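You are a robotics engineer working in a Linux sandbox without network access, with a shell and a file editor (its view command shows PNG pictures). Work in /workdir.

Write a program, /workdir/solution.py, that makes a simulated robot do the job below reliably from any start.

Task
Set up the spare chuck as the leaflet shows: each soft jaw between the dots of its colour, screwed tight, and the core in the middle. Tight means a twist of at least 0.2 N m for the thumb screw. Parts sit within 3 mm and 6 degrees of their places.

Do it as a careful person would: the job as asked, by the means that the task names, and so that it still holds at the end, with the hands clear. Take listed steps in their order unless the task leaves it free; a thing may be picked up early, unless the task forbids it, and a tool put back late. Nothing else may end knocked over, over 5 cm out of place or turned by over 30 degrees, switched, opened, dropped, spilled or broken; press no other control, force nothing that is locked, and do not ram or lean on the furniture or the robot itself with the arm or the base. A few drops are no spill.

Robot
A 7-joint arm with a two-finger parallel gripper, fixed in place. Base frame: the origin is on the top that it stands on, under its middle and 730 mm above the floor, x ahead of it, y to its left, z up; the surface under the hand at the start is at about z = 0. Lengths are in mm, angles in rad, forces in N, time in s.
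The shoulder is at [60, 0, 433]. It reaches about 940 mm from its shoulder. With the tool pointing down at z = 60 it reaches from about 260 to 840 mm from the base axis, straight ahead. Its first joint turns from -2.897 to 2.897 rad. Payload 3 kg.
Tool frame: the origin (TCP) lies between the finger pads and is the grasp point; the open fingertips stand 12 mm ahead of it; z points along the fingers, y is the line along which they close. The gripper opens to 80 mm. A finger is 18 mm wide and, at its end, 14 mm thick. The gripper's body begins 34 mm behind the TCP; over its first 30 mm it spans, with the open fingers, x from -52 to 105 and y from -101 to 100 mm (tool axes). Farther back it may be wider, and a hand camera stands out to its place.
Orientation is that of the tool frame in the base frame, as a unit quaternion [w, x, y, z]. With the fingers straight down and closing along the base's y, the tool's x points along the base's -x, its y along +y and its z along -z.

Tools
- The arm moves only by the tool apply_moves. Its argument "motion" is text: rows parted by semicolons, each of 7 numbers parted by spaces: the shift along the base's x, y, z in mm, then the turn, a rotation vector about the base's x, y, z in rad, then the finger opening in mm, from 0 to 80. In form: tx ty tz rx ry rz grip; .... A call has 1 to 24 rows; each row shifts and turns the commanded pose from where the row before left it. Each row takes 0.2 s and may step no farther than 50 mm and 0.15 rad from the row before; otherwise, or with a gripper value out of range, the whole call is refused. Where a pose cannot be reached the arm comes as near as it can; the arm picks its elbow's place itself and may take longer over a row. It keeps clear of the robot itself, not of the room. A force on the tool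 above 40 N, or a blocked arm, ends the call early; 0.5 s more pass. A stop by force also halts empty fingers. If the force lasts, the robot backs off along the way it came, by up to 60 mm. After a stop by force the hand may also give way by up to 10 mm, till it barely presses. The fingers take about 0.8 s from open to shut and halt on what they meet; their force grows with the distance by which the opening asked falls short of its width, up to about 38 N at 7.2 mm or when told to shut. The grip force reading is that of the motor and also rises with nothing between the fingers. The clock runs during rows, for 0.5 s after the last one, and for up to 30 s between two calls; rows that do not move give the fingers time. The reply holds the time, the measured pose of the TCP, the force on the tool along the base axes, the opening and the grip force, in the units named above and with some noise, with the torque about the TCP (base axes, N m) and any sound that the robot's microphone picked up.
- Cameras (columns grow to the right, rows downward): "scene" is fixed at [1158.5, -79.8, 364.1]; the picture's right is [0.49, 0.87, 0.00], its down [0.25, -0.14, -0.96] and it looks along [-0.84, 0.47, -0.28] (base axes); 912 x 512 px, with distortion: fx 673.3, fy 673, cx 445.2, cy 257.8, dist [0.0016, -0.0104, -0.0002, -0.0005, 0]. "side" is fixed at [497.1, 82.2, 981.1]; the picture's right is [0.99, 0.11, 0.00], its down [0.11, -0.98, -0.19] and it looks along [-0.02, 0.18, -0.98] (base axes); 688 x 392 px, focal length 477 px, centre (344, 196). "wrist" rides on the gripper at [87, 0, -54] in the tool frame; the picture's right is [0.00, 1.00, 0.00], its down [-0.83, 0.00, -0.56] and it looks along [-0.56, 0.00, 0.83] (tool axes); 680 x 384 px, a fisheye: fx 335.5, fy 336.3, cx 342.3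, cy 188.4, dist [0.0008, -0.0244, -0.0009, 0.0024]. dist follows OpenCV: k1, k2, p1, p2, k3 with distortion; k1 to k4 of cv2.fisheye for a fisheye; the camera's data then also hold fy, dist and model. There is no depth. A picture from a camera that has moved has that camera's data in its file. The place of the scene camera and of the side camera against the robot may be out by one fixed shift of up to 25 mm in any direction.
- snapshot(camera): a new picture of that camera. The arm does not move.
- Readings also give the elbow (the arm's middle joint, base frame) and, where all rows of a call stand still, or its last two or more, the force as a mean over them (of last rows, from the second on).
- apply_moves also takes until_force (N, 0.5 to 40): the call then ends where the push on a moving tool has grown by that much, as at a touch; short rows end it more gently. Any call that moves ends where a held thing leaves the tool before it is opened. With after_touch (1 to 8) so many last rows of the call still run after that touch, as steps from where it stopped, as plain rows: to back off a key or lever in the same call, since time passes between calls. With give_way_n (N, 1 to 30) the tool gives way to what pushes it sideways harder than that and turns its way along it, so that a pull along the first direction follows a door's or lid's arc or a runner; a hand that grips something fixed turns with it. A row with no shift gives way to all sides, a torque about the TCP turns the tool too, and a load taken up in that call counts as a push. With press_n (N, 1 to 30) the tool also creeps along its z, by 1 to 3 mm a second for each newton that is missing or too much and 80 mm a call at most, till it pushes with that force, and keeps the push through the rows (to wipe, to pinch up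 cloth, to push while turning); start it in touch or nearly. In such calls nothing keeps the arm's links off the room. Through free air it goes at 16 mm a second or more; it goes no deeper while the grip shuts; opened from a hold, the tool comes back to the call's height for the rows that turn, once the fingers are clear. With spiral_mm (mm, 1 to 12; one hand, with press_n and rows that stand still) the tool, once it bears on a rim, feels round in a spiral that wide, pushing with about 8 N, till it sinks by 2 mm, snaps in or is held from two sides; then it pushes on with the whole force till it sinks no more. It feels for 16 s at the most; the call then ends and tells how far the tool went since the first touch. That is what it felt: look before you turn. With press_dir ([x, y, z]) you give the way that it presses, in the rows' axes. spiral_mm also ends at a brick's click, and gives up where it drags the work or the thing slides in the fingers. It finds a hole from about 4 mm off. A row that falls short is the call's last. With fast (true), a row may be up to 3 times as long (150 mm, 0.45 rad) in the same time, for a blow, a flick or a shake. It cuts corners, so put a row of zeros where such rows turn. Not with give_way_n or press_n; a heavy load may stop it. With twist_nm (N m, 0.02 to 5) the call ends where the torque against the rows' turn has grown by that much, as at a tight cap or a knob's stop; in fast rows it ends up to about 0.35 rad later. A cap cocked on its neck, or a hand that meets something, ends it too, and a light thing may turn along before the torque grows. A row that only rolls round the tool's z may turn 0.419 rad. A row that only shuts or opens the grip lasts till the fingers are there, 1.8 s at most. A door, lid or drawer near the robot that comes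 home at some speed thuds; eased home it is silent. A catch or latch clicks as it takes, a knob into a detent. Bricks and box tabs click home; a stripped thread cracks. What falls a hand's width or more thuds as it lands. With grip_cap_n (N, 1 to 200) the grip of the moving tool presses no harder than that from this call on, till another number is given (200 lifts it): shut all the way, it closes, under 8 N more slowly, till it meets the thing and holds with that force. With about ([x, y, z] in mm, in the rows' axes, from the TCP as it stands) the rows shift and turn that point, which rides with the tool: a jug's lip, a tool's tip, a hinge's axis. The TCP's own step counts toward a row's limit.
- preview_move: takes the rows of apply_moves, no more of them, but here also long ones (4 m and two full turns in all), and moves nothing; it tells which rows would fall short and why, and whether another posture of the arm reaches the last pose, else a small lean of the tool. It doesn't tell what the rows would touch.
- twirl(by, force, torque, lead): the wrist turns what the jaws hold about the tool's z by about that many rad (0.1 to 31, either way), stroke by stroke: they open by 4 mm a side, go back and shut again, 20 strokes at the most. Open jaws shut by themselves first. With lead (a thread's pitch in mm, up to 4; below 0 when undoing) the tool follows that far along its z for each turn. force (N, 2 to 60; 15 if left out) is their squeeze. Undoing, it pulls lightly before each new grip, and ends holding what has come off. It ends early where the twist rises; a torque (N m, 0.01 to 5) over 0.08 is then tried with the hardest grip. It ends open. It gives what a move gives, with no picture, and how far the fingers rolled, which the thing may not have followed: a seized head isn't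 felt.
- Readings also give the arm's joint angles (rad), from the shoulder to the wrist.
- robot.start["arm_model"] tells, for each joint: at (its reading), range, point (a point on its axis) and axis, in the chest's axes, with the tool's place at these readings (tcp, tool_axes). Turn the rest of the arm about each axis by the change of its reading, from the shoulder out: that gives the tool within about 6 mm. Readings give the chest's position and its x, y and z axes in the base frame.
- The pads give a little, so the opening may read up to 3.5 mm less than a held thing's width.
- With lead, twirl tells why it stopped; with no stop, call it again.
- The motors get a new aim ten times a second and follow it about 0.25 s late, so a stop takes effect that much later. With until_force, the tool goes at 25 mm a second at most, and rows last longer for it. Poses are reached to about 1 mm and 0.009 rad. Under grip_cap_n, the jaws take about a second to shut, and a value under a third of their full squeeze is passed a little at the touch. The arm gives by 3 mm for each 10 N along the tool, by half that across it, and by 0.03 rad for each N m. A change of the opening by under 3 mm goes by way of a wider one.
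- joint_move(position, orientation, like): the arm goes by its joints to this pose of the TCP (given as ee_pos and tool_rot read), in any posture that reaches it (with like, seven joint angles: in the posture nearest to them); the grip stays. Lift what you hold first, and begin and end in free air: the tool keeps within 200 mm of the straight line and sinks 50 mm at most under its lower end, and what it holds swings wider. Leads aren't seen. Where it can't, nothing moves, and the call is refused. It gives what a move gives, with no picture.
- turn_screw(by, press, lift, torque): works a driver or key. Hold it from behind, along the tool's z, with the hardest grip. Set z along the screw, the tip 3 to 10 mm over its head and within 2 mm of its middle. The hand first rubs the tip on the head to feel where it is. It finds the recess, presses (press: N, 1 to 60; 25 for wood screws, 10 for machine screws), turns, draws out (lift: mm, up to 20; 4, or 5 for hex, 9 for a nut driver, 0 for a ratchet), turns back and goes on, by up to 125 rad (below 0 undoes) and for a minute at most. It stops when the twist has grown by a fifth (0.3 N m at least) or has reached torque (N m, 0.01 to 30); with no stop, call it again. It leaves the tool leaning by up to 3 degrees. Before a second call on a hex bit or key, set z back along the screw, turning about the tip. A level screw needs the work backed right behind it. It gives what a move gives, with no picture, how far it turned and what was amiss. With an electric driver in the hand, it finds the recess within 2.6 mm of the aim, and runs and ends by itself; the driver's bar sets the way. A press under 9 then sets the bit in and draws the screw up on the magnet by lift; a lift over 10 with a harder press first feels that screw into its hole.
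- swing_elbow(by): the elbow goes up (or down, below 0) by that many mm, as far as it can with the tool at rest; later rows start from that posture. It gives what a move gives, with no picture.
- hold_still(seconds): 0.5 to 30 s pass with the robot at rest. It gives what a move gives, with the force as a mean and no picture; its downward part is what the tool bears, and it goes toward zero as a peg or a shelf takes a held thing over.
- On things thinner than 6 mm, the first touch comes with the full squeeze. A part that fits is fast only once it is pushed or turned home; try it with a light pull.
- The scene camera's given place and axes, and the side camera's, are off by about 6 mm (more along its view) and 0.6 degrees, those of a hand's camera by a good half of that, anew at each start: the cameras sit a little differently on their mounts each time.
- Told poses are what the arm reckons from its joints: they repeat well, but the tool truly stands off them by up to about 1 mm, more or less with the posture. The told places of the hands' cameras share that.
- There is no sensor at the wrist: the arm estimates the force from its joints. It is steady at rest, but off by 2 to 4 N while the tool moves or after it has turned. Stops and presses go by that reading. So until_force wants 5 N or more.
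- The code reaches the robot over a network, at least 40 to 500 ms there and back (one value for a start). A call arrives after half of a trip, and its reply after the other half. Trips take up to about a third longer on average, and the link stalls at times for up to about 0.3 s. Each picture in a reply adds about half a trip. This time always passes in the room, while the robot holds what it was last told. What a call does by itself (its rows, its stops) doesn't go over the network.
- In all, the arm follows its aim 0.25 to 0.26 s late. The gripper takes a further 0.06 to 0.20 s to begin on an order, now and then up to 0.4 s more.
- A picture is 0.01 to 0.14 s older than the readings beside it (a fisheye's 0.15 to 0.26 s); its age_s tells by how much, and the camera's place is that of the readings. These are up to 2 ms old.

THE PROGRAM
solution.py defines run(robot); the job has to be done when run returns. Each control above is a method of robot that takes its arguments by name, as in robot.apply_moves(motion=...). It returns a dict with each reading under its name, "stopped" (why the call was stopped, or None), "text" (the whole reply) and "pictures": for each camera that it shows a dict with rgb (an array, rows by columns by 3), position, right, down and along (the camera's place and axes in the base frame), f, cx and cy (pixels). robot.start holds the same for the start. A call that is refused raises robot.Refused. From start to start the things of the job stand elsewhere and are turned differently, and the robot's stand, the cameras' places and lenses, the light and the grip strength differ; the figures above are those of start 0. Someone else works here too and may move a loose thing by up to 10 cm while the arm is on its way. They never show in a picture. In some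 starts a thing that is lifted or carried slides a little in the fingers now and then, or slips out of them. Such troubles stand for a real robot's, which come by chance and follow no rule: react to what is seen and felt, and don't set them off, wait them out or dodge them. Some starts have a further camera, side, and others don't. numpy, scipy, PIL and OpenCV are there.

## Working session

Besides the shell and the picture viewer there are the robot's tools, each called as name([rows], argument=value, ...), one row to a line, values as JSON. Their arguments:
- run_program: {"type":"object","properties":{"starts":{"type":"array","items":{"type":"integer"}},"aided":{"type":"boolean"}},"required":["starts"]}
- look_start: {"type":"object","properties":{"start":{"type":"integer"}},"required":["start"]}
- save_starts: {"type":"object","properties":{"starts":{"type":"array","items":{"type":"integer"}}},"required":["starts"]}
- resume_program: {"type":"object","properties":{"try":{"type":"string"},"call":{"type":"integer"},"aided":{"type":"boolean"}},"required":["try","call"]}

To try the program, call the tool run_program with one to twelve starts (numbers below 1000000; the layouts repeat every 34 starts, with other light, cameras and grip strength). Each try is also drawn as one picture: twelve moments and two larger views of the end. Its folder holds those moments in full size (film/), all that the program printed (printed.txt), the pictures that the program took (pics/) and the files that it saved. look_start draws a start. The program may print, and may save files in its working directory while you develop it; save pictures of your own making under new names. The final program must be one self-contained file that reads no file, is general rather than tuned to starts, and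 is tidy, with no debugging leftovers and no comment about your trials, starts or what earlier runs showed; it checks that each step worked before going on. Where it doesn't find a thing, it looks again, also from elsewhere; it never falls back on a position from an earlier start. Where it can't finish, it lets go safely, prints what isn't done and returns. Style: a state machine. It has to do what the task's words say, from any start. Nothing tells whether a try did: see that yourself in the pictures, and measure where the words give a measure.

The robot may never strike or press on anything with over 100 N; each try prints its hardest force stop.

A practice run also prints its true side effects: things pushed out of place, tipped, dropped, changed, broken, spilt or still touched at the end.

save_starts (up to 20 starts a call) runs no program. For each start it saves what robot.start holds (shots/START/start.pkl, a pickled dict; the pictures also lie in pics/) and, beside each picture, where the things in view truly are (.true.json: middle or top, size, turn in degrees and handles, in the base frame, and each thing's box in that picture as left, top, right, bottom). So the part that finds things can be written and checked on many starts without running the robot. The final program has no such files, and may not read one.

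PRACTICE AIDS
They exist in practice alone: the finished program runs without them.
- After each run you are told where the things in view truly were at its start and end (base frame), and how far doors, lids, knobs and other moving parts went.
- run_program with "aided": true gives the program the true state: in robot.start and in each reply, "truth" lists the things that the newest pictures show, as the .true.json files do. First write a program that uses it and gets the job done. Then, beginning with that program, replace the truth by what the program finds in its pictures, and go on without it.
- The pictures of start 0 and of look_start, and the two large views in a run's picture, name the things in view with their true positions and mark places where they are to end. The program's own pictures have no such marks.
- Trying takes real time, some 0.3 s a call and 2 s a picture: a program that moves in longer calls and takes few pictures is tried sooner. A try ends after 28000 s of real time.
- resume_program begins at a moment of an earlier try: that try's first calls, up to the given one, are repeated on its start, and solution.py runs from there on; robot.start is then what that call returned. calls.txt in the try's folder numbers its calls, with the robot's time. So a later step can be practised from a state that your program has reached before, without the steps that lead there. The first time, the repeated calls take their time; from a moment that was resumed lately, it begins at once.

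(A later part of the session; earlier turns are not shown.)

```bash
cd /workdir; grep -a -v "joint_move\|snap\|STATE\|apply_moves  " runs/014_start10/log.txt | sed -n '3,$p' | cut -c1-170 | grep -av "seated.*None" | head -150
```

```text
67     apply_moves {'until_force': 8} [607.9 185.2  48.4] F [0.  0.1 0.8] Tz 0.12 w 35.3  
74     TRUE in hand depth stop [-0.23 -0.34 20.5 ] tilt 0
74   in hand [-0.19  0.   20.4 ] -> [-0.83 -0.13 21.03] turn [-0.   -1.66 -0.  ]
74   chuck [470.36 289.61   0.  ] moved [-0.12 -0.34  0.  ] -0.08 met 0.77
76     apply_moves {'until_force': 10} [470.8 289.5  98.3] F [-0.9  1.2 -0.1] Tz -0.06 w 24.5  
80     apply_moves {'until_force': 6} [470.1 289.2  76.9] F [-0.3 -1.4 -0.8] Tz -0.07 w 24.5  
85   chuck [470.56 289.85   0.  ] moved [0.2  0.24 0.  ] -0.02 met 0.86
85   seated depth stop () ('q0.75 s60', array([ 0.14, -0.21,  0.03]))
85 PRINT depth stop: in place
85   plan tenon block [141.01 433.77  19.  ] up 1.00 pitch 0 place 0 tenon block at yellow rise 0 open 23 $0.6 cpu 0.1
94     apply_moves {'until_force': 8} [141.1 434.9  32.8] F [ 0.9 -1.3  0.3] Tz 0.01 w 23.4  
103     TRUE in hand tenon block [-1.53 -0.05 13.39] tilt 0
103   in hand [-0.52 -0.   13.8 ] -> [-0.59 -0.   14.36] turn [-0.    3.87  0.  ]
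103   chuck [470.63 289.73   0.  ] moved [ 0.07 -0.13  0.  ] -0.09 met 0.83
105     apply_moves {'until_force': 10} [439.7 272.7  95.7] F [-0.2  1.   1. ] Tz -0.05 w 11.3  
109     apply_moves {'until_force': 6} [439.8 272.6  76.8] F [ 0.6 -1.4  1.2] Tz -0.11 w 11.3  stopped in row 4: the force on the tool changed by as much as was asked; th
118   chuck [470.48 289.79   0.  ] moved [-0.15  0.06  0.  ] 0.16 met 0.76
118   seated tenon block at yellow () ('q0.78 s28', array([ 0.21, -0.26, -0.23]))
118 PRINT tenon block at yellow: in place
118   plan tenon block [603.23 323.53  19.  ] up 1.00 pitch 0 place 0 tenon block at red rise 0 open 23 $0.9 cpu 0.1
126     apply_moves {'until_force': 8} [602.5 323.8  32. ] F [-0.9 -0.2 -1.1] Tz -0.07 w 23.2  
133     TRUE in hand tenon block [-0.66  0.42 13.5 ] tilt 0
133   in hand [-0.43  0.   13.  ] -> [-0.31  0.   13.77] turn [-0.    0.26 -0.  ]
133   chuck [470.17 289.89   0.  ] moved [-0.31  0.1   0.  ] 0.01 met 0.88
135     apply_moves {'until_force': 10} [469.5 326.6  95.6] F [ 0.5  0.8 -2.3] Tz 0.0 w 11.3  
138     apply_moves {'until_force': 6} [469.8 326.6  76.3] F [-1.1 -0.6 -0.2] Tz -0.05 w 11.3  stopped in row 4: the force on the tool changed by as much as was asked; th
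147   chuck [470.25 289.92   0.  ] moved [0.08 0.04 0.  ] 0.05 met 0.80
147   seated tenon block at red () ('q0.68 s21', array([ 0.28,  0.89, -0.25]))
147 PRINT tenon block at red: in place
147   plan tenon block [401.12 443.58  19.  ] up 1.00 pitch 0 place 0 tenon block at blue rise 0 open 23 $0.8 cpu 0.1
159     apply_moves {'until_force': 8} [402.7 443.3  32.5] F [-1.2  1.   0.6] Tz 0.26 w 23.2  
168     TRUE in hand tenon block [-0.06 -0.15 14.4 ] tilt 0
168   in hand [-0.08  0.   13.5 ] -> [ 0.24  0.   15.42] turn [ 0.    0.65 -0.  ]
168   chuck [470.51 289.93   0.  ] moved [0.26 0.   0.  ] -0.08 met 0.79
170     apply_moves {'until_force': 10} [502.8 271.   96.6] F [-0.5 -0.5  0.1] Tz -0.14 w 11.3  
172     apply_moves {'until_force': 6} [502.1 271.4  77.7] F [ 0.4 -0.5  1.1] Tz -0.12 w 11.3  stopped in row 4: the force on the tool changed by as much as was asked; th
182   chuck [470.47 289.86   0.  ] moved [-0.04 -0.07  0.  ] -0.01 met 0.74
182   seated tenon block at blue () ('q0.72 s24', array([ 0.18,  0.35, -0.33]))
182 PRINT tenon block at blue: in place
182   plan red soft jaw [250.84 343.39  20.  ] up 1.00 pitch 0 place 0 red soft jaw rise 0 open 37 $0.6 cpu 0.1
190     apply_moves {'until_force': 8} [250.8 340.5  23.4] F [-1.2  0.8  0.8] Tz 0.11 w 37.3  
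196     TRUE in hand red soft jaw [-2.7   0.42  3.  ] tilt 0
196   in hand [-3.15 -0.    3.39] -> [-3.55  0.14  3.79] turn [ 0.   -0.67 -0.  ]
196   chuck [470.19 290.     0.  ] moved [-0.28  0.14  0.  ] 0.05 met 0.82
197     apply_moves {'until_force': 10} [470.3 335.4  98.6] F [0.8 1.2 0.5] Tz 0.04 w 25.9  
200     apply_moves {'until_force': 6} [470.8 335.5  77.6] F [-0.6  0.7  2.1] Tz -0.11 w 25.9  stopped in row 4: the force on the tool changed by as much as was asked; th
209   chuck [470.56 289.77   0.  ] moved [ 0.37 -0.23  0.  ] -0.01 met 0.83
209   seated red soft jaw () ('q0.95 s191', array([-1.05, -0.21, -0.1 ]))
209 PRINT red soft jaw: in place
209   plan blue soft jaw [307.61 361.83  20.  ] up 1.00 pitch 0 place 0 blue soft jaw rise 0 open 37 $0.8 cpu 0.1
220     apply_moves {'until_force': 8} [308.1 360.1  22.7] F [-0.1  0.5  1.5] Tz 0.17 w 36.9  
229     TRUE in hand blue soft jaw [-1.14 -0.15  2.8 ] tilt 0
229   in hand [-1.67  0.    2.7 ] -> [-2.23  0.4   3.13] turn [-0.    0.51 -0.  ]
229   chuck [470.6  290.05   0.  ] moved [0.04 0.29 0.  ] -0.21 met 0.87
231     apply_moves {'until_force': 10} [510.7 266.3  98.5] F [ 0.   0.7 -0.8] Tz 0.14 w 25.9  
234     apply_moves {'until_force': 6} [510.9 266.5  76.7] F [ 1.4  0.  -0.3] Tz 0.2 w 25.9  stopped in row 4: the force on the tool changed by as much as was asked; the 
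243   chuck [470.53 290.05   0.  ] moved [-0.07 -0.    0.  ] 0.23 met 0.75
243   seated blue soft jaw () ('q0.94 s189', array([-0.73, -0.73, -0.21]))
243 PRINT blue soft jaw: in place
243   plan yellow soft jaw [135.09 356.69  20.  ] up 1.00 pitch 0 place 0 yellow soft jaw rise 0 open 37 $0.8 cpu 0.1
251     apply_moves {'until_force': 8} [136.7 356.   23. ] F [ 0.   0.2 -2.2] Tz 0.04 w 36.9  
259     TRUE in hand yellow soft jaw [-1.76  0.27  3.1 ] tilt 0
259   in hand [-1.47  0.    3.  ] -> [-2.52  0.06  3.6 ] turn [ 0.   -0.45  0.  ]
259   chuck [470.54 289.7    0.  ] moved [ 0.01 -0.35  0.  ] -0.04 met 0.87
261     apply_moves {'until_force': 10} [430.1 266.9  98.6] F [ 0.9 -0.5  0.3] Tz -0.12 w 25.9  
265     apply_moves {'until_force': 6} [430.2 266.3  77.2] F [-1.7 -0.8 -0.3] Tz 0.03 w 25.9  stopped in row 4: the force on the tool changed by as much as was asked; the
275   chuck [470.54 290.22   0.  ] moved [0.   0.52 0.  ] 0.17 met 0.67
275   seated yellow soft jaw () ('q0.91 s178', array([-0.79,  0.04, -0.24]))
275 PRINT yellow soft jaw: in place
275   plan thumb screw [638.52 266.85  32.  ] up 1.00 pitch 10 place 10 thumb screw at yellow rise 0 open 36 $1.1 cpu 0.9
285     apply_moves {'until_force': 8} [636.8 266.7  58.5] F [0.1 1.8 0.5] Tz -0.05 w 34.9  
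294     TRUE in hand thumb screw [-3.44  0.11 24.88] tilt 0
294   in hand [-4.09  0.   26.19] -> [-4.19 -0.14 25.33] turn [ 0.   -1.65 -0.  ]
294   chuck [470.49 290.09   0.  ] moved [-0.05 -0.13  0.  ] 0.11 met 0.78
296     apply_moves {'until_force': 10} [418.5 259.8 144.9] F [ 0.4  0.  -1.7] Tz -0.04 w 24.1  
298     apply_moves {'until_force': 6} [418.3 260.2 135. ] F [-0.9  0.4  2.4] Tz 0.0 w 24.1  stopped in row 3: the force on the tool changed by as much as was asked; the 
315     apply_moves {'press_n': 8, 'press_dir': [0, 0, -1], 'spiral_mm': 3.5} [418.5 260.7 132.7] F [0.7 1.  9.4] Tz 0.1 w 24.5  
315 PRINT insert: the thumb screw at yellow does not go in
318     TRUE in hand thumb screw [-0.14  0.09 23.16] tilt 12
318   in hand [-4.19 -0.14 25.33] -> [-4.01 -0.06 24.92] turn [-0.    2.89  0.  ]
318   chuck [470.08 290.24   0.  ] moved [-0.41  0.15  0.  ] 0.17 met 0.81
320     apply_moves {'until_force': 10} [417.4 259.4 144.7] F [ 0.3 -0.4 -0.4] Tz 0.04 w 24.5  
322     apply_moves {'until_force': 6} [416.6 259.5 133. ] F [ 1.7 -3.   1.7] Tz -0.12 w 24.5  stopped in row 3: the force on the tool changed by as much as was asked; th
337     apply_moves {'press_n': 8, 'press_dir': [0, 0, -1], 'spiral_mm': 3.5} [417.1 256.7 102.5] F [ 0.2 -1.6  1.3] Tz -0.07 w 24.5  stopped in row 5: it sank and bears 
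344   chuck [470.46 290.06   0.  ] moved [ 0.37 -0.18  0.  ] -0.17 met 0.76
348   chuck [470.3  290.17   0.  ] moved [-0.15  0.11  0.  ] -0.18 met 0.79
348 PRINT check_seat: the thumb screw at yellow is not seen in its place
359   chuck [470.59 289.95   0.  ] moved [ 0.29 -0.23  0.  ] -0.09 met 0.83
393   note thumb [710. 249.  32.] up1.0 q0.55
393   plan thumb screw [709.6  248.99  32.  ] up 1.00 pitch 0 place 0 thumb screw at yellow rise 0 open 36 $0.3 cpu 0.2
400 PRINT approach: the thumb screw is not seen where it was
421   note thumb [456. 258.  57.] up0.2 q0.52
421   plan thumb screw [770.49 249.49  32.  ] up 1.00 pitch 0 place 0 thumb screw at yellow rise 0 open 36 $0.4 cpu 1.3
430   note thumb [704. 249.  32.] up1.0 q0.73
435     apply_moves {'until_force': 8} [770.7 249.9  57.3] F [-1.7  1.7  2. ] Tz 0.14 w 35.5  
444     TRUE in hand thumb screw [ 0.83 -0.25 23.61] tilt 0
444   in hand [-0.82  0.   25.3 ] -> [-0.72  0.03 24.81] turn [ 0.    0.15 -0.  ]
444   chuck [470.03 289.95   0.  ] moved [-0.56  0.    0.  ] 0.27 met 0.70
446     apply_moves {'until_force': 10} [417.7 258.4 144.2] F [-0.9 -1.2  0. ] Tz 0.12 w 24.5  
450     apply_moves {'until_force': 6} [417.1 258.5 108.3] F [-0.4  1.4  2.2] Tz 0.08 w 24.5  stopped in row 7: the force on the tool changed by as much as was asked; the
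455   chuck [470.47 289.75   0.  ] moved [ 0.44 -0.2   0.  ] -0.1 met 0.78
455   seated thumb screw at yellow (np.float64(0.0),) ('q0.79 s58', array([0.19, 0.31, 0.19]))
455   seated thumb screw at yellow (np.float64(2.3333333333333335),) ('q0.80 s60', array([1.17, 0.47, 1.94]))
455   seated thumb screw at yellow (np.float64(4.666666666666667),) ('q0.67 s40', array([1.1 , 1.  , 4.31]))
455   seated thumb screw at yellow (np.float64(7.0),) ('q0.50 s17', array([1.07, 0.93, 6.74]))
455 PRINT thumb screw at yellow: in place
458   chuck [470.48 289.87   0.  ] moved [0.01 0.12 0.  ] 0.08 met 0.74
458   seated thumb screw at yellow (np.float64(0.0),) ('q0.74 s52', array([0.02, 0.29, 0.05]))
458   seated thumb screw at yellow (np.float64(2.3333333333333335),) ('q0.75 s52', array([1.01, 0.47, 1.81]))
458   seated thumb screw at yellow (np.float64(4.666666666666667),) ('q0.52 s20', array([0.38, 0.7 , 4.57]))
463     apply_moves {'until_force': 8} [418.4 258.7 110.5] F [ 0.6 -0.4  0.7] Tz 0.0 w 37.4  
527     twirl {'by': 18, 'force': 15, 'torque': 0.3, 'lead': 1.25} [417.8 258.8 106.7] F [-5.3  1.8  1.7] Tz 0.0 w 38.5  
534   chuck [470.36 289.9    0.  ] moved [-0.12  0.02  0.  ] -0.04 met 0.69
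534   seated thumb screw at yellow (np.float64(0.0),) ('q0.68 s43', array([ 0.82,  0.82, -0.3 ]))
534   seated thumb screw at yellow (np.float64(2.3333333333333335),) ('q0.52 s19', array([0.97, 0.75, 2.09]))
538     apply_moves {'until_force': 8} [417.1 260.1 110.1] F [-0.9 -0.8  1.3] Tz 0.0 w 38.5  
602     twirl {'by': 18, 'force': 15, 'torque': 0.3, 'lead': 1.25} [417.5 259.6 107.2] F [-4.6  0.6  0.8] Tz 0.16 w 38.3  
610   chuck [470.46 289.87   0.  ] moved [ 0.1  -0.03  0.  ] 0.06 met 0.75
610   seated thumb screw at yellow (np.float64(0.0),) ('q0.45 s10', array([ 0.69,  0.86, -0.18]))
614     apply_moves {'until_force': 8} [417.2 258.8 110.6] F [-1.4  0.5  0.2] Tz 0.1 w 38.3  
643     twirl {'by': 18, 'force': 15, 'torque': 0.3, 'lead': 1.25} [417.3 258.8 110.3] F [-3.   0.9  1. ] Tz 0.08 w 38.0  the twist at the wrist rose to the torque asked 
648   chuck [470.51 289.88   0.  ] moved [0.04 0.01 0.  ] -0.09 met 0.69
648   seated thumb screw at yellow (np.float64(0.0),) ('q0.47 s13', array([ 1.09,  0.79, -0.3 ]))
648 PRINT thumb screw at yellow: tight
648   plan thumb screw [704.42 249.33  32.  ] up 1.00 pitch 0 place 0 thumb screw at blue rise 0 open 36 $0.3 cpu 1.4
660     apply_moves {'until_force': 8} [705.5 249.8  57. ] F [-0.1  1.7  1.3] Tz -0.03 w 35.6  
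666     TRUE in hand thumb screw [ 0.23 -0.01 24.  ] tilt 1
666   in hand [-0.45  0.   25.  ] -> [-0.65  0.13 24.81] turn [0.   0.17 0.  ]
666   chuck [470.54 290.03   0.  ] moved [0.03 0.15 0.  ] -0.03 met 0.87
668     apply_moves {'until_force': 10} [523.2 259.2 143.4] F [ 0.4 -0.6  1.4] Tz 0.0 w 24.5  
673     apply_moves {'until_force': 6} [523.  258.7 108.5] F [ 1.  -1.4  0.5] Tz 0.02 w 24.5  stopped in row 7: the force on the tool changed by as much as was asked; the
680   chuck [470.37 289.76   0.  ] moved [-0.17 -0.27  0.  ] -0.09 met 0.75
680   seated thumb screw at blue (np.float64(0.0),) ('q0.76 s55', array([ 0.18, -0.35,  0.22]))
680   seated thumb screw at blue (np.float64(2.3333333333333335),) ('q0.77 s56', array([ 1.2 , -0.57,  1.98]))
680   seated thumb screw at blue (np.float64(4.666666666666667),) ('q0.61 s32', array([1.  , 0.18, 4.53]))
680   seated thumb screw at blue (np.float64(7.0),) ('q0.58 s27', array([ 1.87, -0.35,  6.79]))
680 PRINT thumb screw at blue: in place
684   chuck [470.56 289.67   0.  ] moved [ 0.19 -0.09  0.  ] 0.0 met 0.74
684   seated thumb screw at blue (np.float64(0.0),) ('q0.80 s61', array([-0.08,  0.12,  0.06]))
684   seated thumb screw at blue (np.float64(2.3333333333333335),) ('q0.80 s60', array([ 0.93, -0.2 ,  1.91]))
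684   seated thumb screw at blue (np.float64(4.666666666666667),) ('q0.76 s54', array([ 1.68, -0.72,  4.21]))
684   seated thumb screw at blue (np.float64(7.0),) ('q0.56 s25', array([ 1.74, -0.87,  6.75]))
688     apply_moves {'until_force': 8} [523.1 259.2 110.5] F [-1.3  1.3  2.6] Tz 0.08 w 37.4  
753     twirl {'by': 18, 'force': 15, 'torque': 0.3, 'lead': 1.25} [522.5 258.7 106.9] F [-4.5  2.5  3. ] Tz -0.12 w 38.7  
760   chuck [470.65 289.58   0.  ] moved [ 0.09 -0.09  0.  ] -0.02 met 0.72
760   seated thumb screw at blue (np.float64(0.0),) ('q0.72 s48', array([ 1.13, -0.24, -0.26]))
760   seated thumb screw at blue (np.float64(2.3333333333333335),) ('q0.58 s29', array([ 1.29, -0.26,  2.2 ]))
760   seated thumb screw at blue (np.float64(4.666666666666667),) ('q0.50 s17', array([ 1.19, -0.74,  4.52]))
763     apply_moves {'until_force': 8} [523.8 259.2 110.1] F [-1.4  0.5 -1.5] Tz -0.05 w 38.7  
827     twirl {'by': 18, 'force': 15, 'torque': 0.3, 'lead': 1.25} [522.9 258.8 107.5] F [-3.9  1.2  0.7] Tz -0.07 w 39.2  
```

View /workdir/runs/014_start10/film.png

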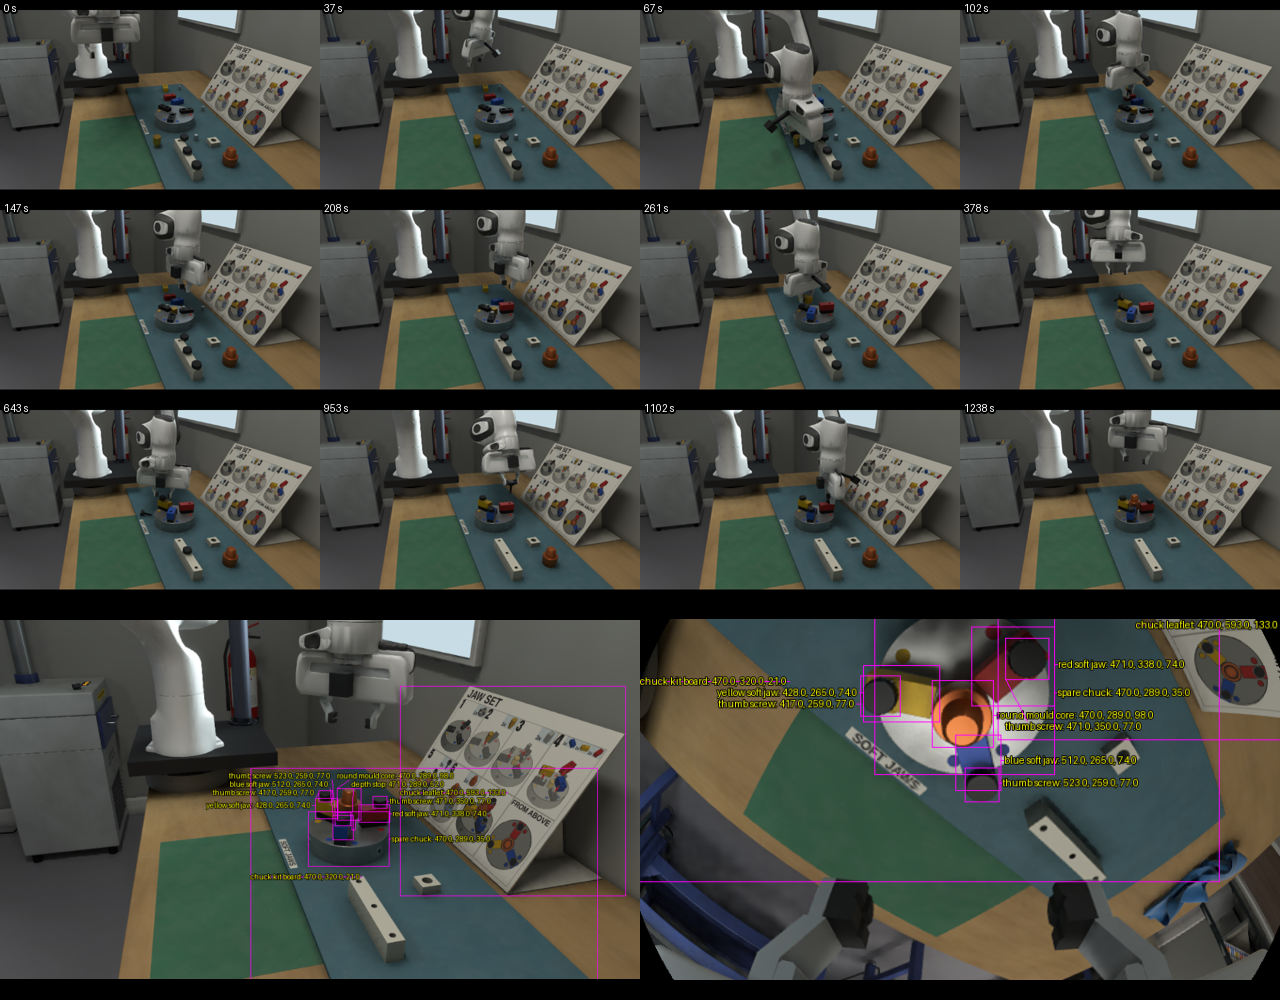

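```bash
cd /workdir && wc -l src/*.py && cat build.sh && cat src/a_geometry.py src/b_kit.py
```

```text
  217 src/a_geometry.py
  105 src/b_kit.py
  100 src/c_arm.py
   66 src/d_scene.py
  256 src/e_pictures.py
  130 src/f_parts.py
  135 src/g_motion.py
  218 src/h_transfers.py
  447 src/j_job.py
 1674 total
#!/bin/sh
# build.sh [extra files...] : concatenates the modules (and extras) into solution.py
cat src/[a-z]_*.py > lib.py && cat lib.py "$@" > solution.py
"""Set up the spare chuck as its leaflet shows.

The parts go in in the leaflet's order: depth stop, tenon blocks, soft jaws, thumb screws, core.
Everything is found with the wrist camera. Lengths are in mm, angles in rad, forces in N, and a
pose is a 4 x 4 matrix in the base frame unless its name says otherwise.
"""
from dataclasses import dataclass, field, replace
from enum import Enum, auto
from functools import cached_property, lru_cache
from itertools import islice, product

import cv2
import numpy as np
from scipy.spatial.transform import Rotation

X, Y, Z = np.eye(3)


# ---------------------------------------------------------------------------------------------
# Poses and shapes
# ---------------------------------------------------------------------------------------------

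def unit(vector):
    return vector / np.maximum(np.linalg.norm(vector, axis=-1, keepdims=True), 1e-9)


def turn(axis, angle):
    """Rotation matrices about unit axes; both arguments may be arrays."""
    axis, angle = np.asarray(axis, float), np.asarray(angle, float)[..., None, None]
    cross = np.cross(np.eye(3), axis[..., None, :])
    return np.eye(3) + np.sin(angle) * cross + (1 - np.cos(angle)) * (cross @ cross)


def pose(position=(0, 0, 0), rotation=np.eye(3)):
    position = np.asarray(position, float)
    result = np.zeros(np.broadcast_shapes(position.shape[:-1], rotation.shape[:-2]) + (4, 4))
    result[..., :3, :3], result[..., :3, 3], result[..., 3, 3] = rotation, position, 1
    return result


def shifted(frame, step):
    return pose(frame[..., :3, 3] + step, frame[..., :3, :3])


def nudged(frame, change):
    """The frame after a shift (change[:3]) and a turn about its own origin (change[3:])."""
    return pose(frame[:3, 3] + change[:3], Rotation.from_rotvec(change[3:]).as_matrix() @ frame[:3, :3])


def outward(frame, points):
    """Points given in a frame (or in many frames), expressed in its parent frame."""
    return points @ np.swapaxes(frame[..., :3, :3], -1, -2) + frame[..., None, :3, 3]


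def inward(frame, points):
    return (points - frame[:3, 3]) @ frame[:3, :3]


def turn_between(start, end):
    return Rotation.from_matrix(end[..., :3, :3] @ np.swapaxes(start[..., :3, :3], -1, -2)).as_rotvec()


def grid(*ranges):
    """All combinations of the given values, one to a row."""
    return np.stack(np.meshgrid(*ranges, indexing="ij"), -1).reshape(-1, len(ranges))


def circle(radius, centre, count):
    """Points and tangents of a level circle."""
    angle = (np.arange(count)[:, None] + 0.5) * 2 * np.pi / count
    cos, sin = np.cos(angle), np.sin(angle)
    return centre + radius * (cos * X + sin * Y), cos * Y - sin * X


def line(start, end, count):
    """Points and tangents of a straight edge, its corners left out."""
    start, end = np.asarray(start, float), np.asarray(end, float)
    share = np.arange(1, count + 1)[:, None] / (count + 1)
    return start + share * (end - start), np.ones_like(share) * unit(end - start)


def joined(edges):
    return tuple(np.concatenate(column) for column in zip(*edges))


def square(side, centre, count):
    corners = np.asarray(centre) + side / 2 * np.array([X + Y, Y - X, -X - Y, X - Y])
    return joined([line(corners[i - 1], corners[i], count) for i in range(4)])


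def overlap_of_slabs(start, step, half):
    """Where, as a share of its step, a ray enters and leaves the region |coordinate| < half."""
    step = np.where(np.abs(step) < 1e-9, 1e-9, step)
    near, far = (-half - start) / step, (half - start) / step
    return np.minimum(near, far), np.maximum(near, far)


class Box:
    def __init__(self, x, y, z, frame=pose()):
        low, high = np.sort([x, y, z]).T
        self.half = (high - low) / 2
        self.frame = frame @ pose((high + low) / 2)

    def distance(self, points):
        excess = np.abs(inward(self.frame, points)) - self.half
        return np.linalg.norm(np.maximum(excess, 0), axis=-1) + np.minimum(excess.max(-1), 0)

    def hides(self, eye, points):
        start = inward(self.frame, eye)
        enter, leave = overlap_of_slabs(start, inward(self.frame, points) - start, self.half - 0.2)
        return np.maximum(enter.max(-1), 0) < np.minimum(leave.min(-1), 1)

    def surface(self, spacing):
        points = grid(*[np.linspace(-1, 1, int(np.ceil(2 * h / spacing)) + 1) for h in self.half])
        return outward(self.frame, points[np.abs(points).max(1) == 1] * self.half)

    def edges(self, eye, spacing):
        return self.twelve_edges(*np.clip(2 * self.half / spacing, 3, 40).astype(int))

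    @lru_cache(maxsize=None)
    def twelve_edges(self, *counts):
        edges = []
        for axis, count in enumerate(counts):
            for corner in grid((-1, 1), (-1, 1)):
                ends = [np.insert(corner, axis, end) * self.half for end in (-1, 1)]
                edges.append(line(*outward(self.frame, np.array(ends)), count))
        return joined(edges)


class Barrel:
    """An upright cylinder, or a cone if the radius at its top differs."""

    def __init__(self, z, radius, top_radius=None, at=(0, 0)):
        self.centre, self.half = np.array([*at, np.mean(z)]), (z[1] - z[0]) / 2
        self.radii = np.array([radius, top_radius or radius])

    def radius_at(self, height):
        return np.interp(height, (-self.half, self.half), self.radii)

    def distance(self, points):
        local = points - self.centre
        radial = np.hypot(local[..., 0], local[..., 1]) - self.radius_at(local[..., 2])
        axial = np.abs(local[..., 2]) - self.half
        return np.hypot(np.maximum(radial, 0), np.maximum(axial, 0)) + np.minimum(np.maximum(radial, axial), 0)

    def hides(self, eye, points):
        start, step = eye - self.centre, points - eye
        enter, leave = overlap_of_slabs(start[2], step[..., 2], self.half - 0.2)
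        nearest = -(step[..., :2] @ start[:2]) / np.maximum((step[..., :2] ** 2).sum(-1), 1e-9)
        enter, leave = np.maximum(enter, 0), np.minimum(leave, 1)
        passing = start + np.clip(nearest, enter, leave)[..., None] * step
        inside = np.hypot(passing[..., 0], passing[..., 1]) < self.radius_at(passing[..., 2]) - 0.2
        return (enter < leave) & inside

    def surface(self, spacing):
        heights = np.linspace(-self.half, self.half, int(np.ceil(2 * self.half / spacing)) + 1)
        rings = [(self.radius_at(height), height) for height in heights]
        rings += [(radius, height) for rim, height in zip(self.radii, (-self.half, self.half))
                  for radius in np.arange(rim - spacing, 0, -spacing)]
        return np.concatenate([circle(radius, self.centre + height * Z, max(int(6.3 * radius / spacing), 4))[0]
                               for radius, height in rings])

    def edges(self, eye, spacing):
        ends = self.centre + np.outer((-self.half, self.half), Z)
        edges = [circle(radius, end, int(np.clip(6.3 * radius / spacing, 8, 90)))
                 for radius, end in zip(self.radii, ends)]
        away = (eye - self.centre)[:2]
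        lean = np.diff(self.radii)[0] / (2 * self.half) * (eye - self.centre)[2]
        spread = (self.radii.mean() + lean) / max(np.linalg.norm(away), 1e-6)
        if abs(spread) < 1:
            for angle in np.arctan2(away[1], away[0]) + np.arccos(spread) * np.array([-1, 1]):
                radial = np.cos(angle) * X + np.sin(angle) * Y
                edges.append(line(*(ends + np.outer(self.radii, radial)), max(int(2 * self.half / spacing), 2)))
        return joined(edges)


class Shape:
    """A union of solids, with the level outlines of its holes and dots as marks."""

    def __init__(self, *solids, marks=()):
        self.solids, self.marks = solids, list(marks)

    def distance(self, points):
        return np.min([solid.distance(points) for solid in self.solids], axis=0)

    def hides(self, eye, points):
        return np.any([solid.hides(eye, points) for solid in self.solids], axis=0)

    @lru_cache(maxsize=None)
    def surface(self, spacing):
        points = np.concatenate([solid.surface(spacing) for solid in self.solids])
        return points[self.distance(points) > -0.1]

    def edges(self, eye, spacing):
        """Points and tangents of the edges, outlines and marks that show from a place."""
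        marks = [mark for mark in self.marks if abs(unit(eye - mark[0][0])[2]) > 0.35]
        points, tangents = joined([solid.edges(eye, spacing) for solid in self.solids] + marks)
        shown = ~self.hides(eye, points)
        return points[shown], tangents[shown]


@dataclass(eq=False)
class Body:
    shape: Shape
    pose: np.ndarray

    @property
    def position(self):
        return self.pose[:3, 3]

    def distance(self, points):
        return self.shape.distance(inward(self.pose, points))

    def hides(self, eye, points):
        return self.shape.hides(inward(self.pose, eye), inward(self.pose, points))


# ---------------------------------------------------------------------------------------------
# The kit. The chuck's and the board's frames lie on the table under the chuck's axis, with y
# towards the leaflet; a part's frame lies in its middle, with z up as it is fitted.
# ---------------------------------------------------------------------------------------------

BOARD_TOP, RACK_TOP, CHUCK_FACE, MASTER_TOP, JAW_TOP = 8.0, 42.0, 48.0, 62.0, 86.0
STATIONS = {colour: pose(rotation=turn(Z, np.radians(angle)))
            for colour, angle in (("red", 90), ("yellow", 210), ("blue", 330))}
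DOT_RADIUS = 6.25
DOTS = {colour: outward(station, np.array([[57.4, -23.3, 48.2], [57.4, 23.3, 48.2]]))
        for colour, station in STATIONS.items()}


def station_marks(colour):
    points, tangents = joined([square(13, (37, 0, MASTER_TOP), 4), circle(4.2, (61, 0, MASTER_TOP), 8)])
    station = STATIONS[colour]
    return joined([(outward(station, points), tangents @ station[:3, :3].T)]
                  + [circle(DOT_RADIUS, dot, 20) for dot in DOTS[colour]])


CHUCK = Shape(Barrel((BOARD_TOP, CHUCK_FACE), 75),
              *[Box((24, 75), (-11, 11), (CHUCK_FACE, MASTER_TOP), station) for station in STATIONS.values()],
              marks=[circle(9, CHUCK_FACE * Z, 16)] + [station_marks(colour) for colour in STATIONS])
SHEET = Box((-420, 420), (-130, 190), (0, BOARD_TOP))
BOARD = Shape(SHEET, Box((156, 314), (-53, -27), (BOARD_TOP, RACK_TOP)), Box((153, 187), (63, 97), (BOARD_TOP, 23)))
LEAFLET_AND_WALL = Shape(Box((-235, 235), (0, 200), (-20, 305), pose((0, 203, 0), turn(X, np.radians(-28)))),
                         Box((-1500, 1500), (400, 600), (0, 1500)))
TABLE = Shape(Box((-2000, 2000), (-2000, 2000), (-200, 0)))
STAND = Shape(Box((-200, 147.5), (-130, 215), (70, 100)), Barrel((0, 70), 150, at=(-10, 30)),
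              Barrel((100, 300), 85, at=(60, 0)), Barrel((100, 1200), 30, at=(-160, 175)))

ROUND = [turn(Z, angle) for angle in np.arange(24) * np.pi / 12]
SQUARE = [turn(Z, angle) @ turn(X, flip) for angle in np.arange(4) * np.pi / 2 for flip in (0, np.pi)]
ON_SIDE, ON_END, INVERTED = turn(X, np.pi / 2), turn(Y, np.pi / 2), turn(X, np.pi)


@dataclass(eq=False)
class Kind:
    name: str
    colour: str
    shape: Shape
    symmetries: list        # turns that leave the part the same
    rests: list             # the ways it can stand or lie
    showy: tuple            # where its colour shows best
    holds: list             # where the pads may take it, the best place first
    tail: tuple             # where they take it when it stands on its head
    entry: float            # how far it sinks from the rim of its seat
    finger_floor: float     # the fingertips stay above this height on the part, so that it can go right in
    closings: tuple = (Y,)  # the lines along which the fingers may close, but for the symmetries

    @property
    def is_round(self):
        return self.symmetries is ROUND


STOP = Kind("depth stop", "yellow", Shape(Barrel((-20, -4), 8), Barrel((-4, 20), 12.25)),
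            ROUND, [np.eye(3), ON_SIDE, INVERTED],
            showy=(0, 0, 8), holds=[(0, 0, 10)], tail=(0, 0, -16), entry=16, finger_floor=12.5)
TENON = Kind("tenon block", "steel", Shape(Box((-6, 6), (-6, 6), (-11, 11))),
             SQUARE, [np.eye(3), ON_SIDE],
             showy=(0, 0, 8), holds=[(0, 0, 4)], tail=(0, 0, -4), entry=10, finger_floor=1.5)
JAW_SHAPE = Shape(Box((-27, 27), (-13, 13), (-12, 12)),
                  marks=[circle(4.5, (12, 0, 12), 16), circle(4.5, (12, 0, -12), 16), square(14, (-12, 0, -12), 5)])
JAWS = {colour: Kind(f"{colour} soft jaw", colour, JAW_SHAPE, [np.eye(3)], [np.eye(3), ON_SIDE, ON_END],
                     showy=(0, 0, 0), holds=[(-2, 0, 3), (-16, 0, 3), (14, 0, 3)], tail=(0, 0, -4), entry=12,
                     finger_floor=-9, closings=(Y, -Y, X, -X)) for colour in STATIONS}
SCREW = Kind("thumb screw", "black", Shape(Barrel((-24, 9), 3.4), Barrel((9, 12), 7.5), Barrel((12, 24), 12.25)),
             ROUND, [np.eye(3), turn(X, np.radians(76)), INVERTED],
             showy=(0, 0, 18), holds=[(0, 0, 18)], tail=(0, 0, -17), entry=26, finger_floor=13)
CORE = Kind("core", "copper", Shape(Barrel((-26.5, 3.5), 21.5), Barrel((3.5, 23), 14.75, 12.5),
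                                    Barrel((23, 26.5), 12.5, 9.5)),
            ROUND, [np.eye(3), ON_SIDE, INVERTED],
            showy=(0, 0, 3), holds=[(0, 0, -2)], tail=(0, 0, -16), entry=14, finger_floor=-10)
KINDS = [STOP, TENON, *JAWS.values(), SCREW, CORE]


@dataclass(eq=False)
class Part(Body):
    kind: Kind

    def skin(self, spacing=5):
        return outward(self.pose, self.shape.surface(spacing))


@dataclass(eq=False)
class Seat:
    """One step of the leaflet: a kind of part and its place in the chuck's frame."""
    name: str
    kind: Kind
    place: np.ndarray
    filled: bool = False


def leaflet_steps():
    """The seats, step by step; within a step their order is free."""
    def at(colour, radius, height):
        return STATIONS[colour] @ pose((radius, 0, height))

    return [[Seat("depth stop", STOP, pose((0, 0, 52)))],
            [Seat(f"tenon block at {colour}", TENON, at(colour, 37, 63)) for colour in STATIONS],
            [Seat(f"{colour} soft jaw", JAWS[colour], at(colour, 49, 74)) for colour in STATIONS],
            [Seat(f"thumb screw at {colour}", SCREW, at(colour, 61, 84)) for colour in STATIONS],
            [Seat("core", CORE, pose((0, 0, 98.5)))]]
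```

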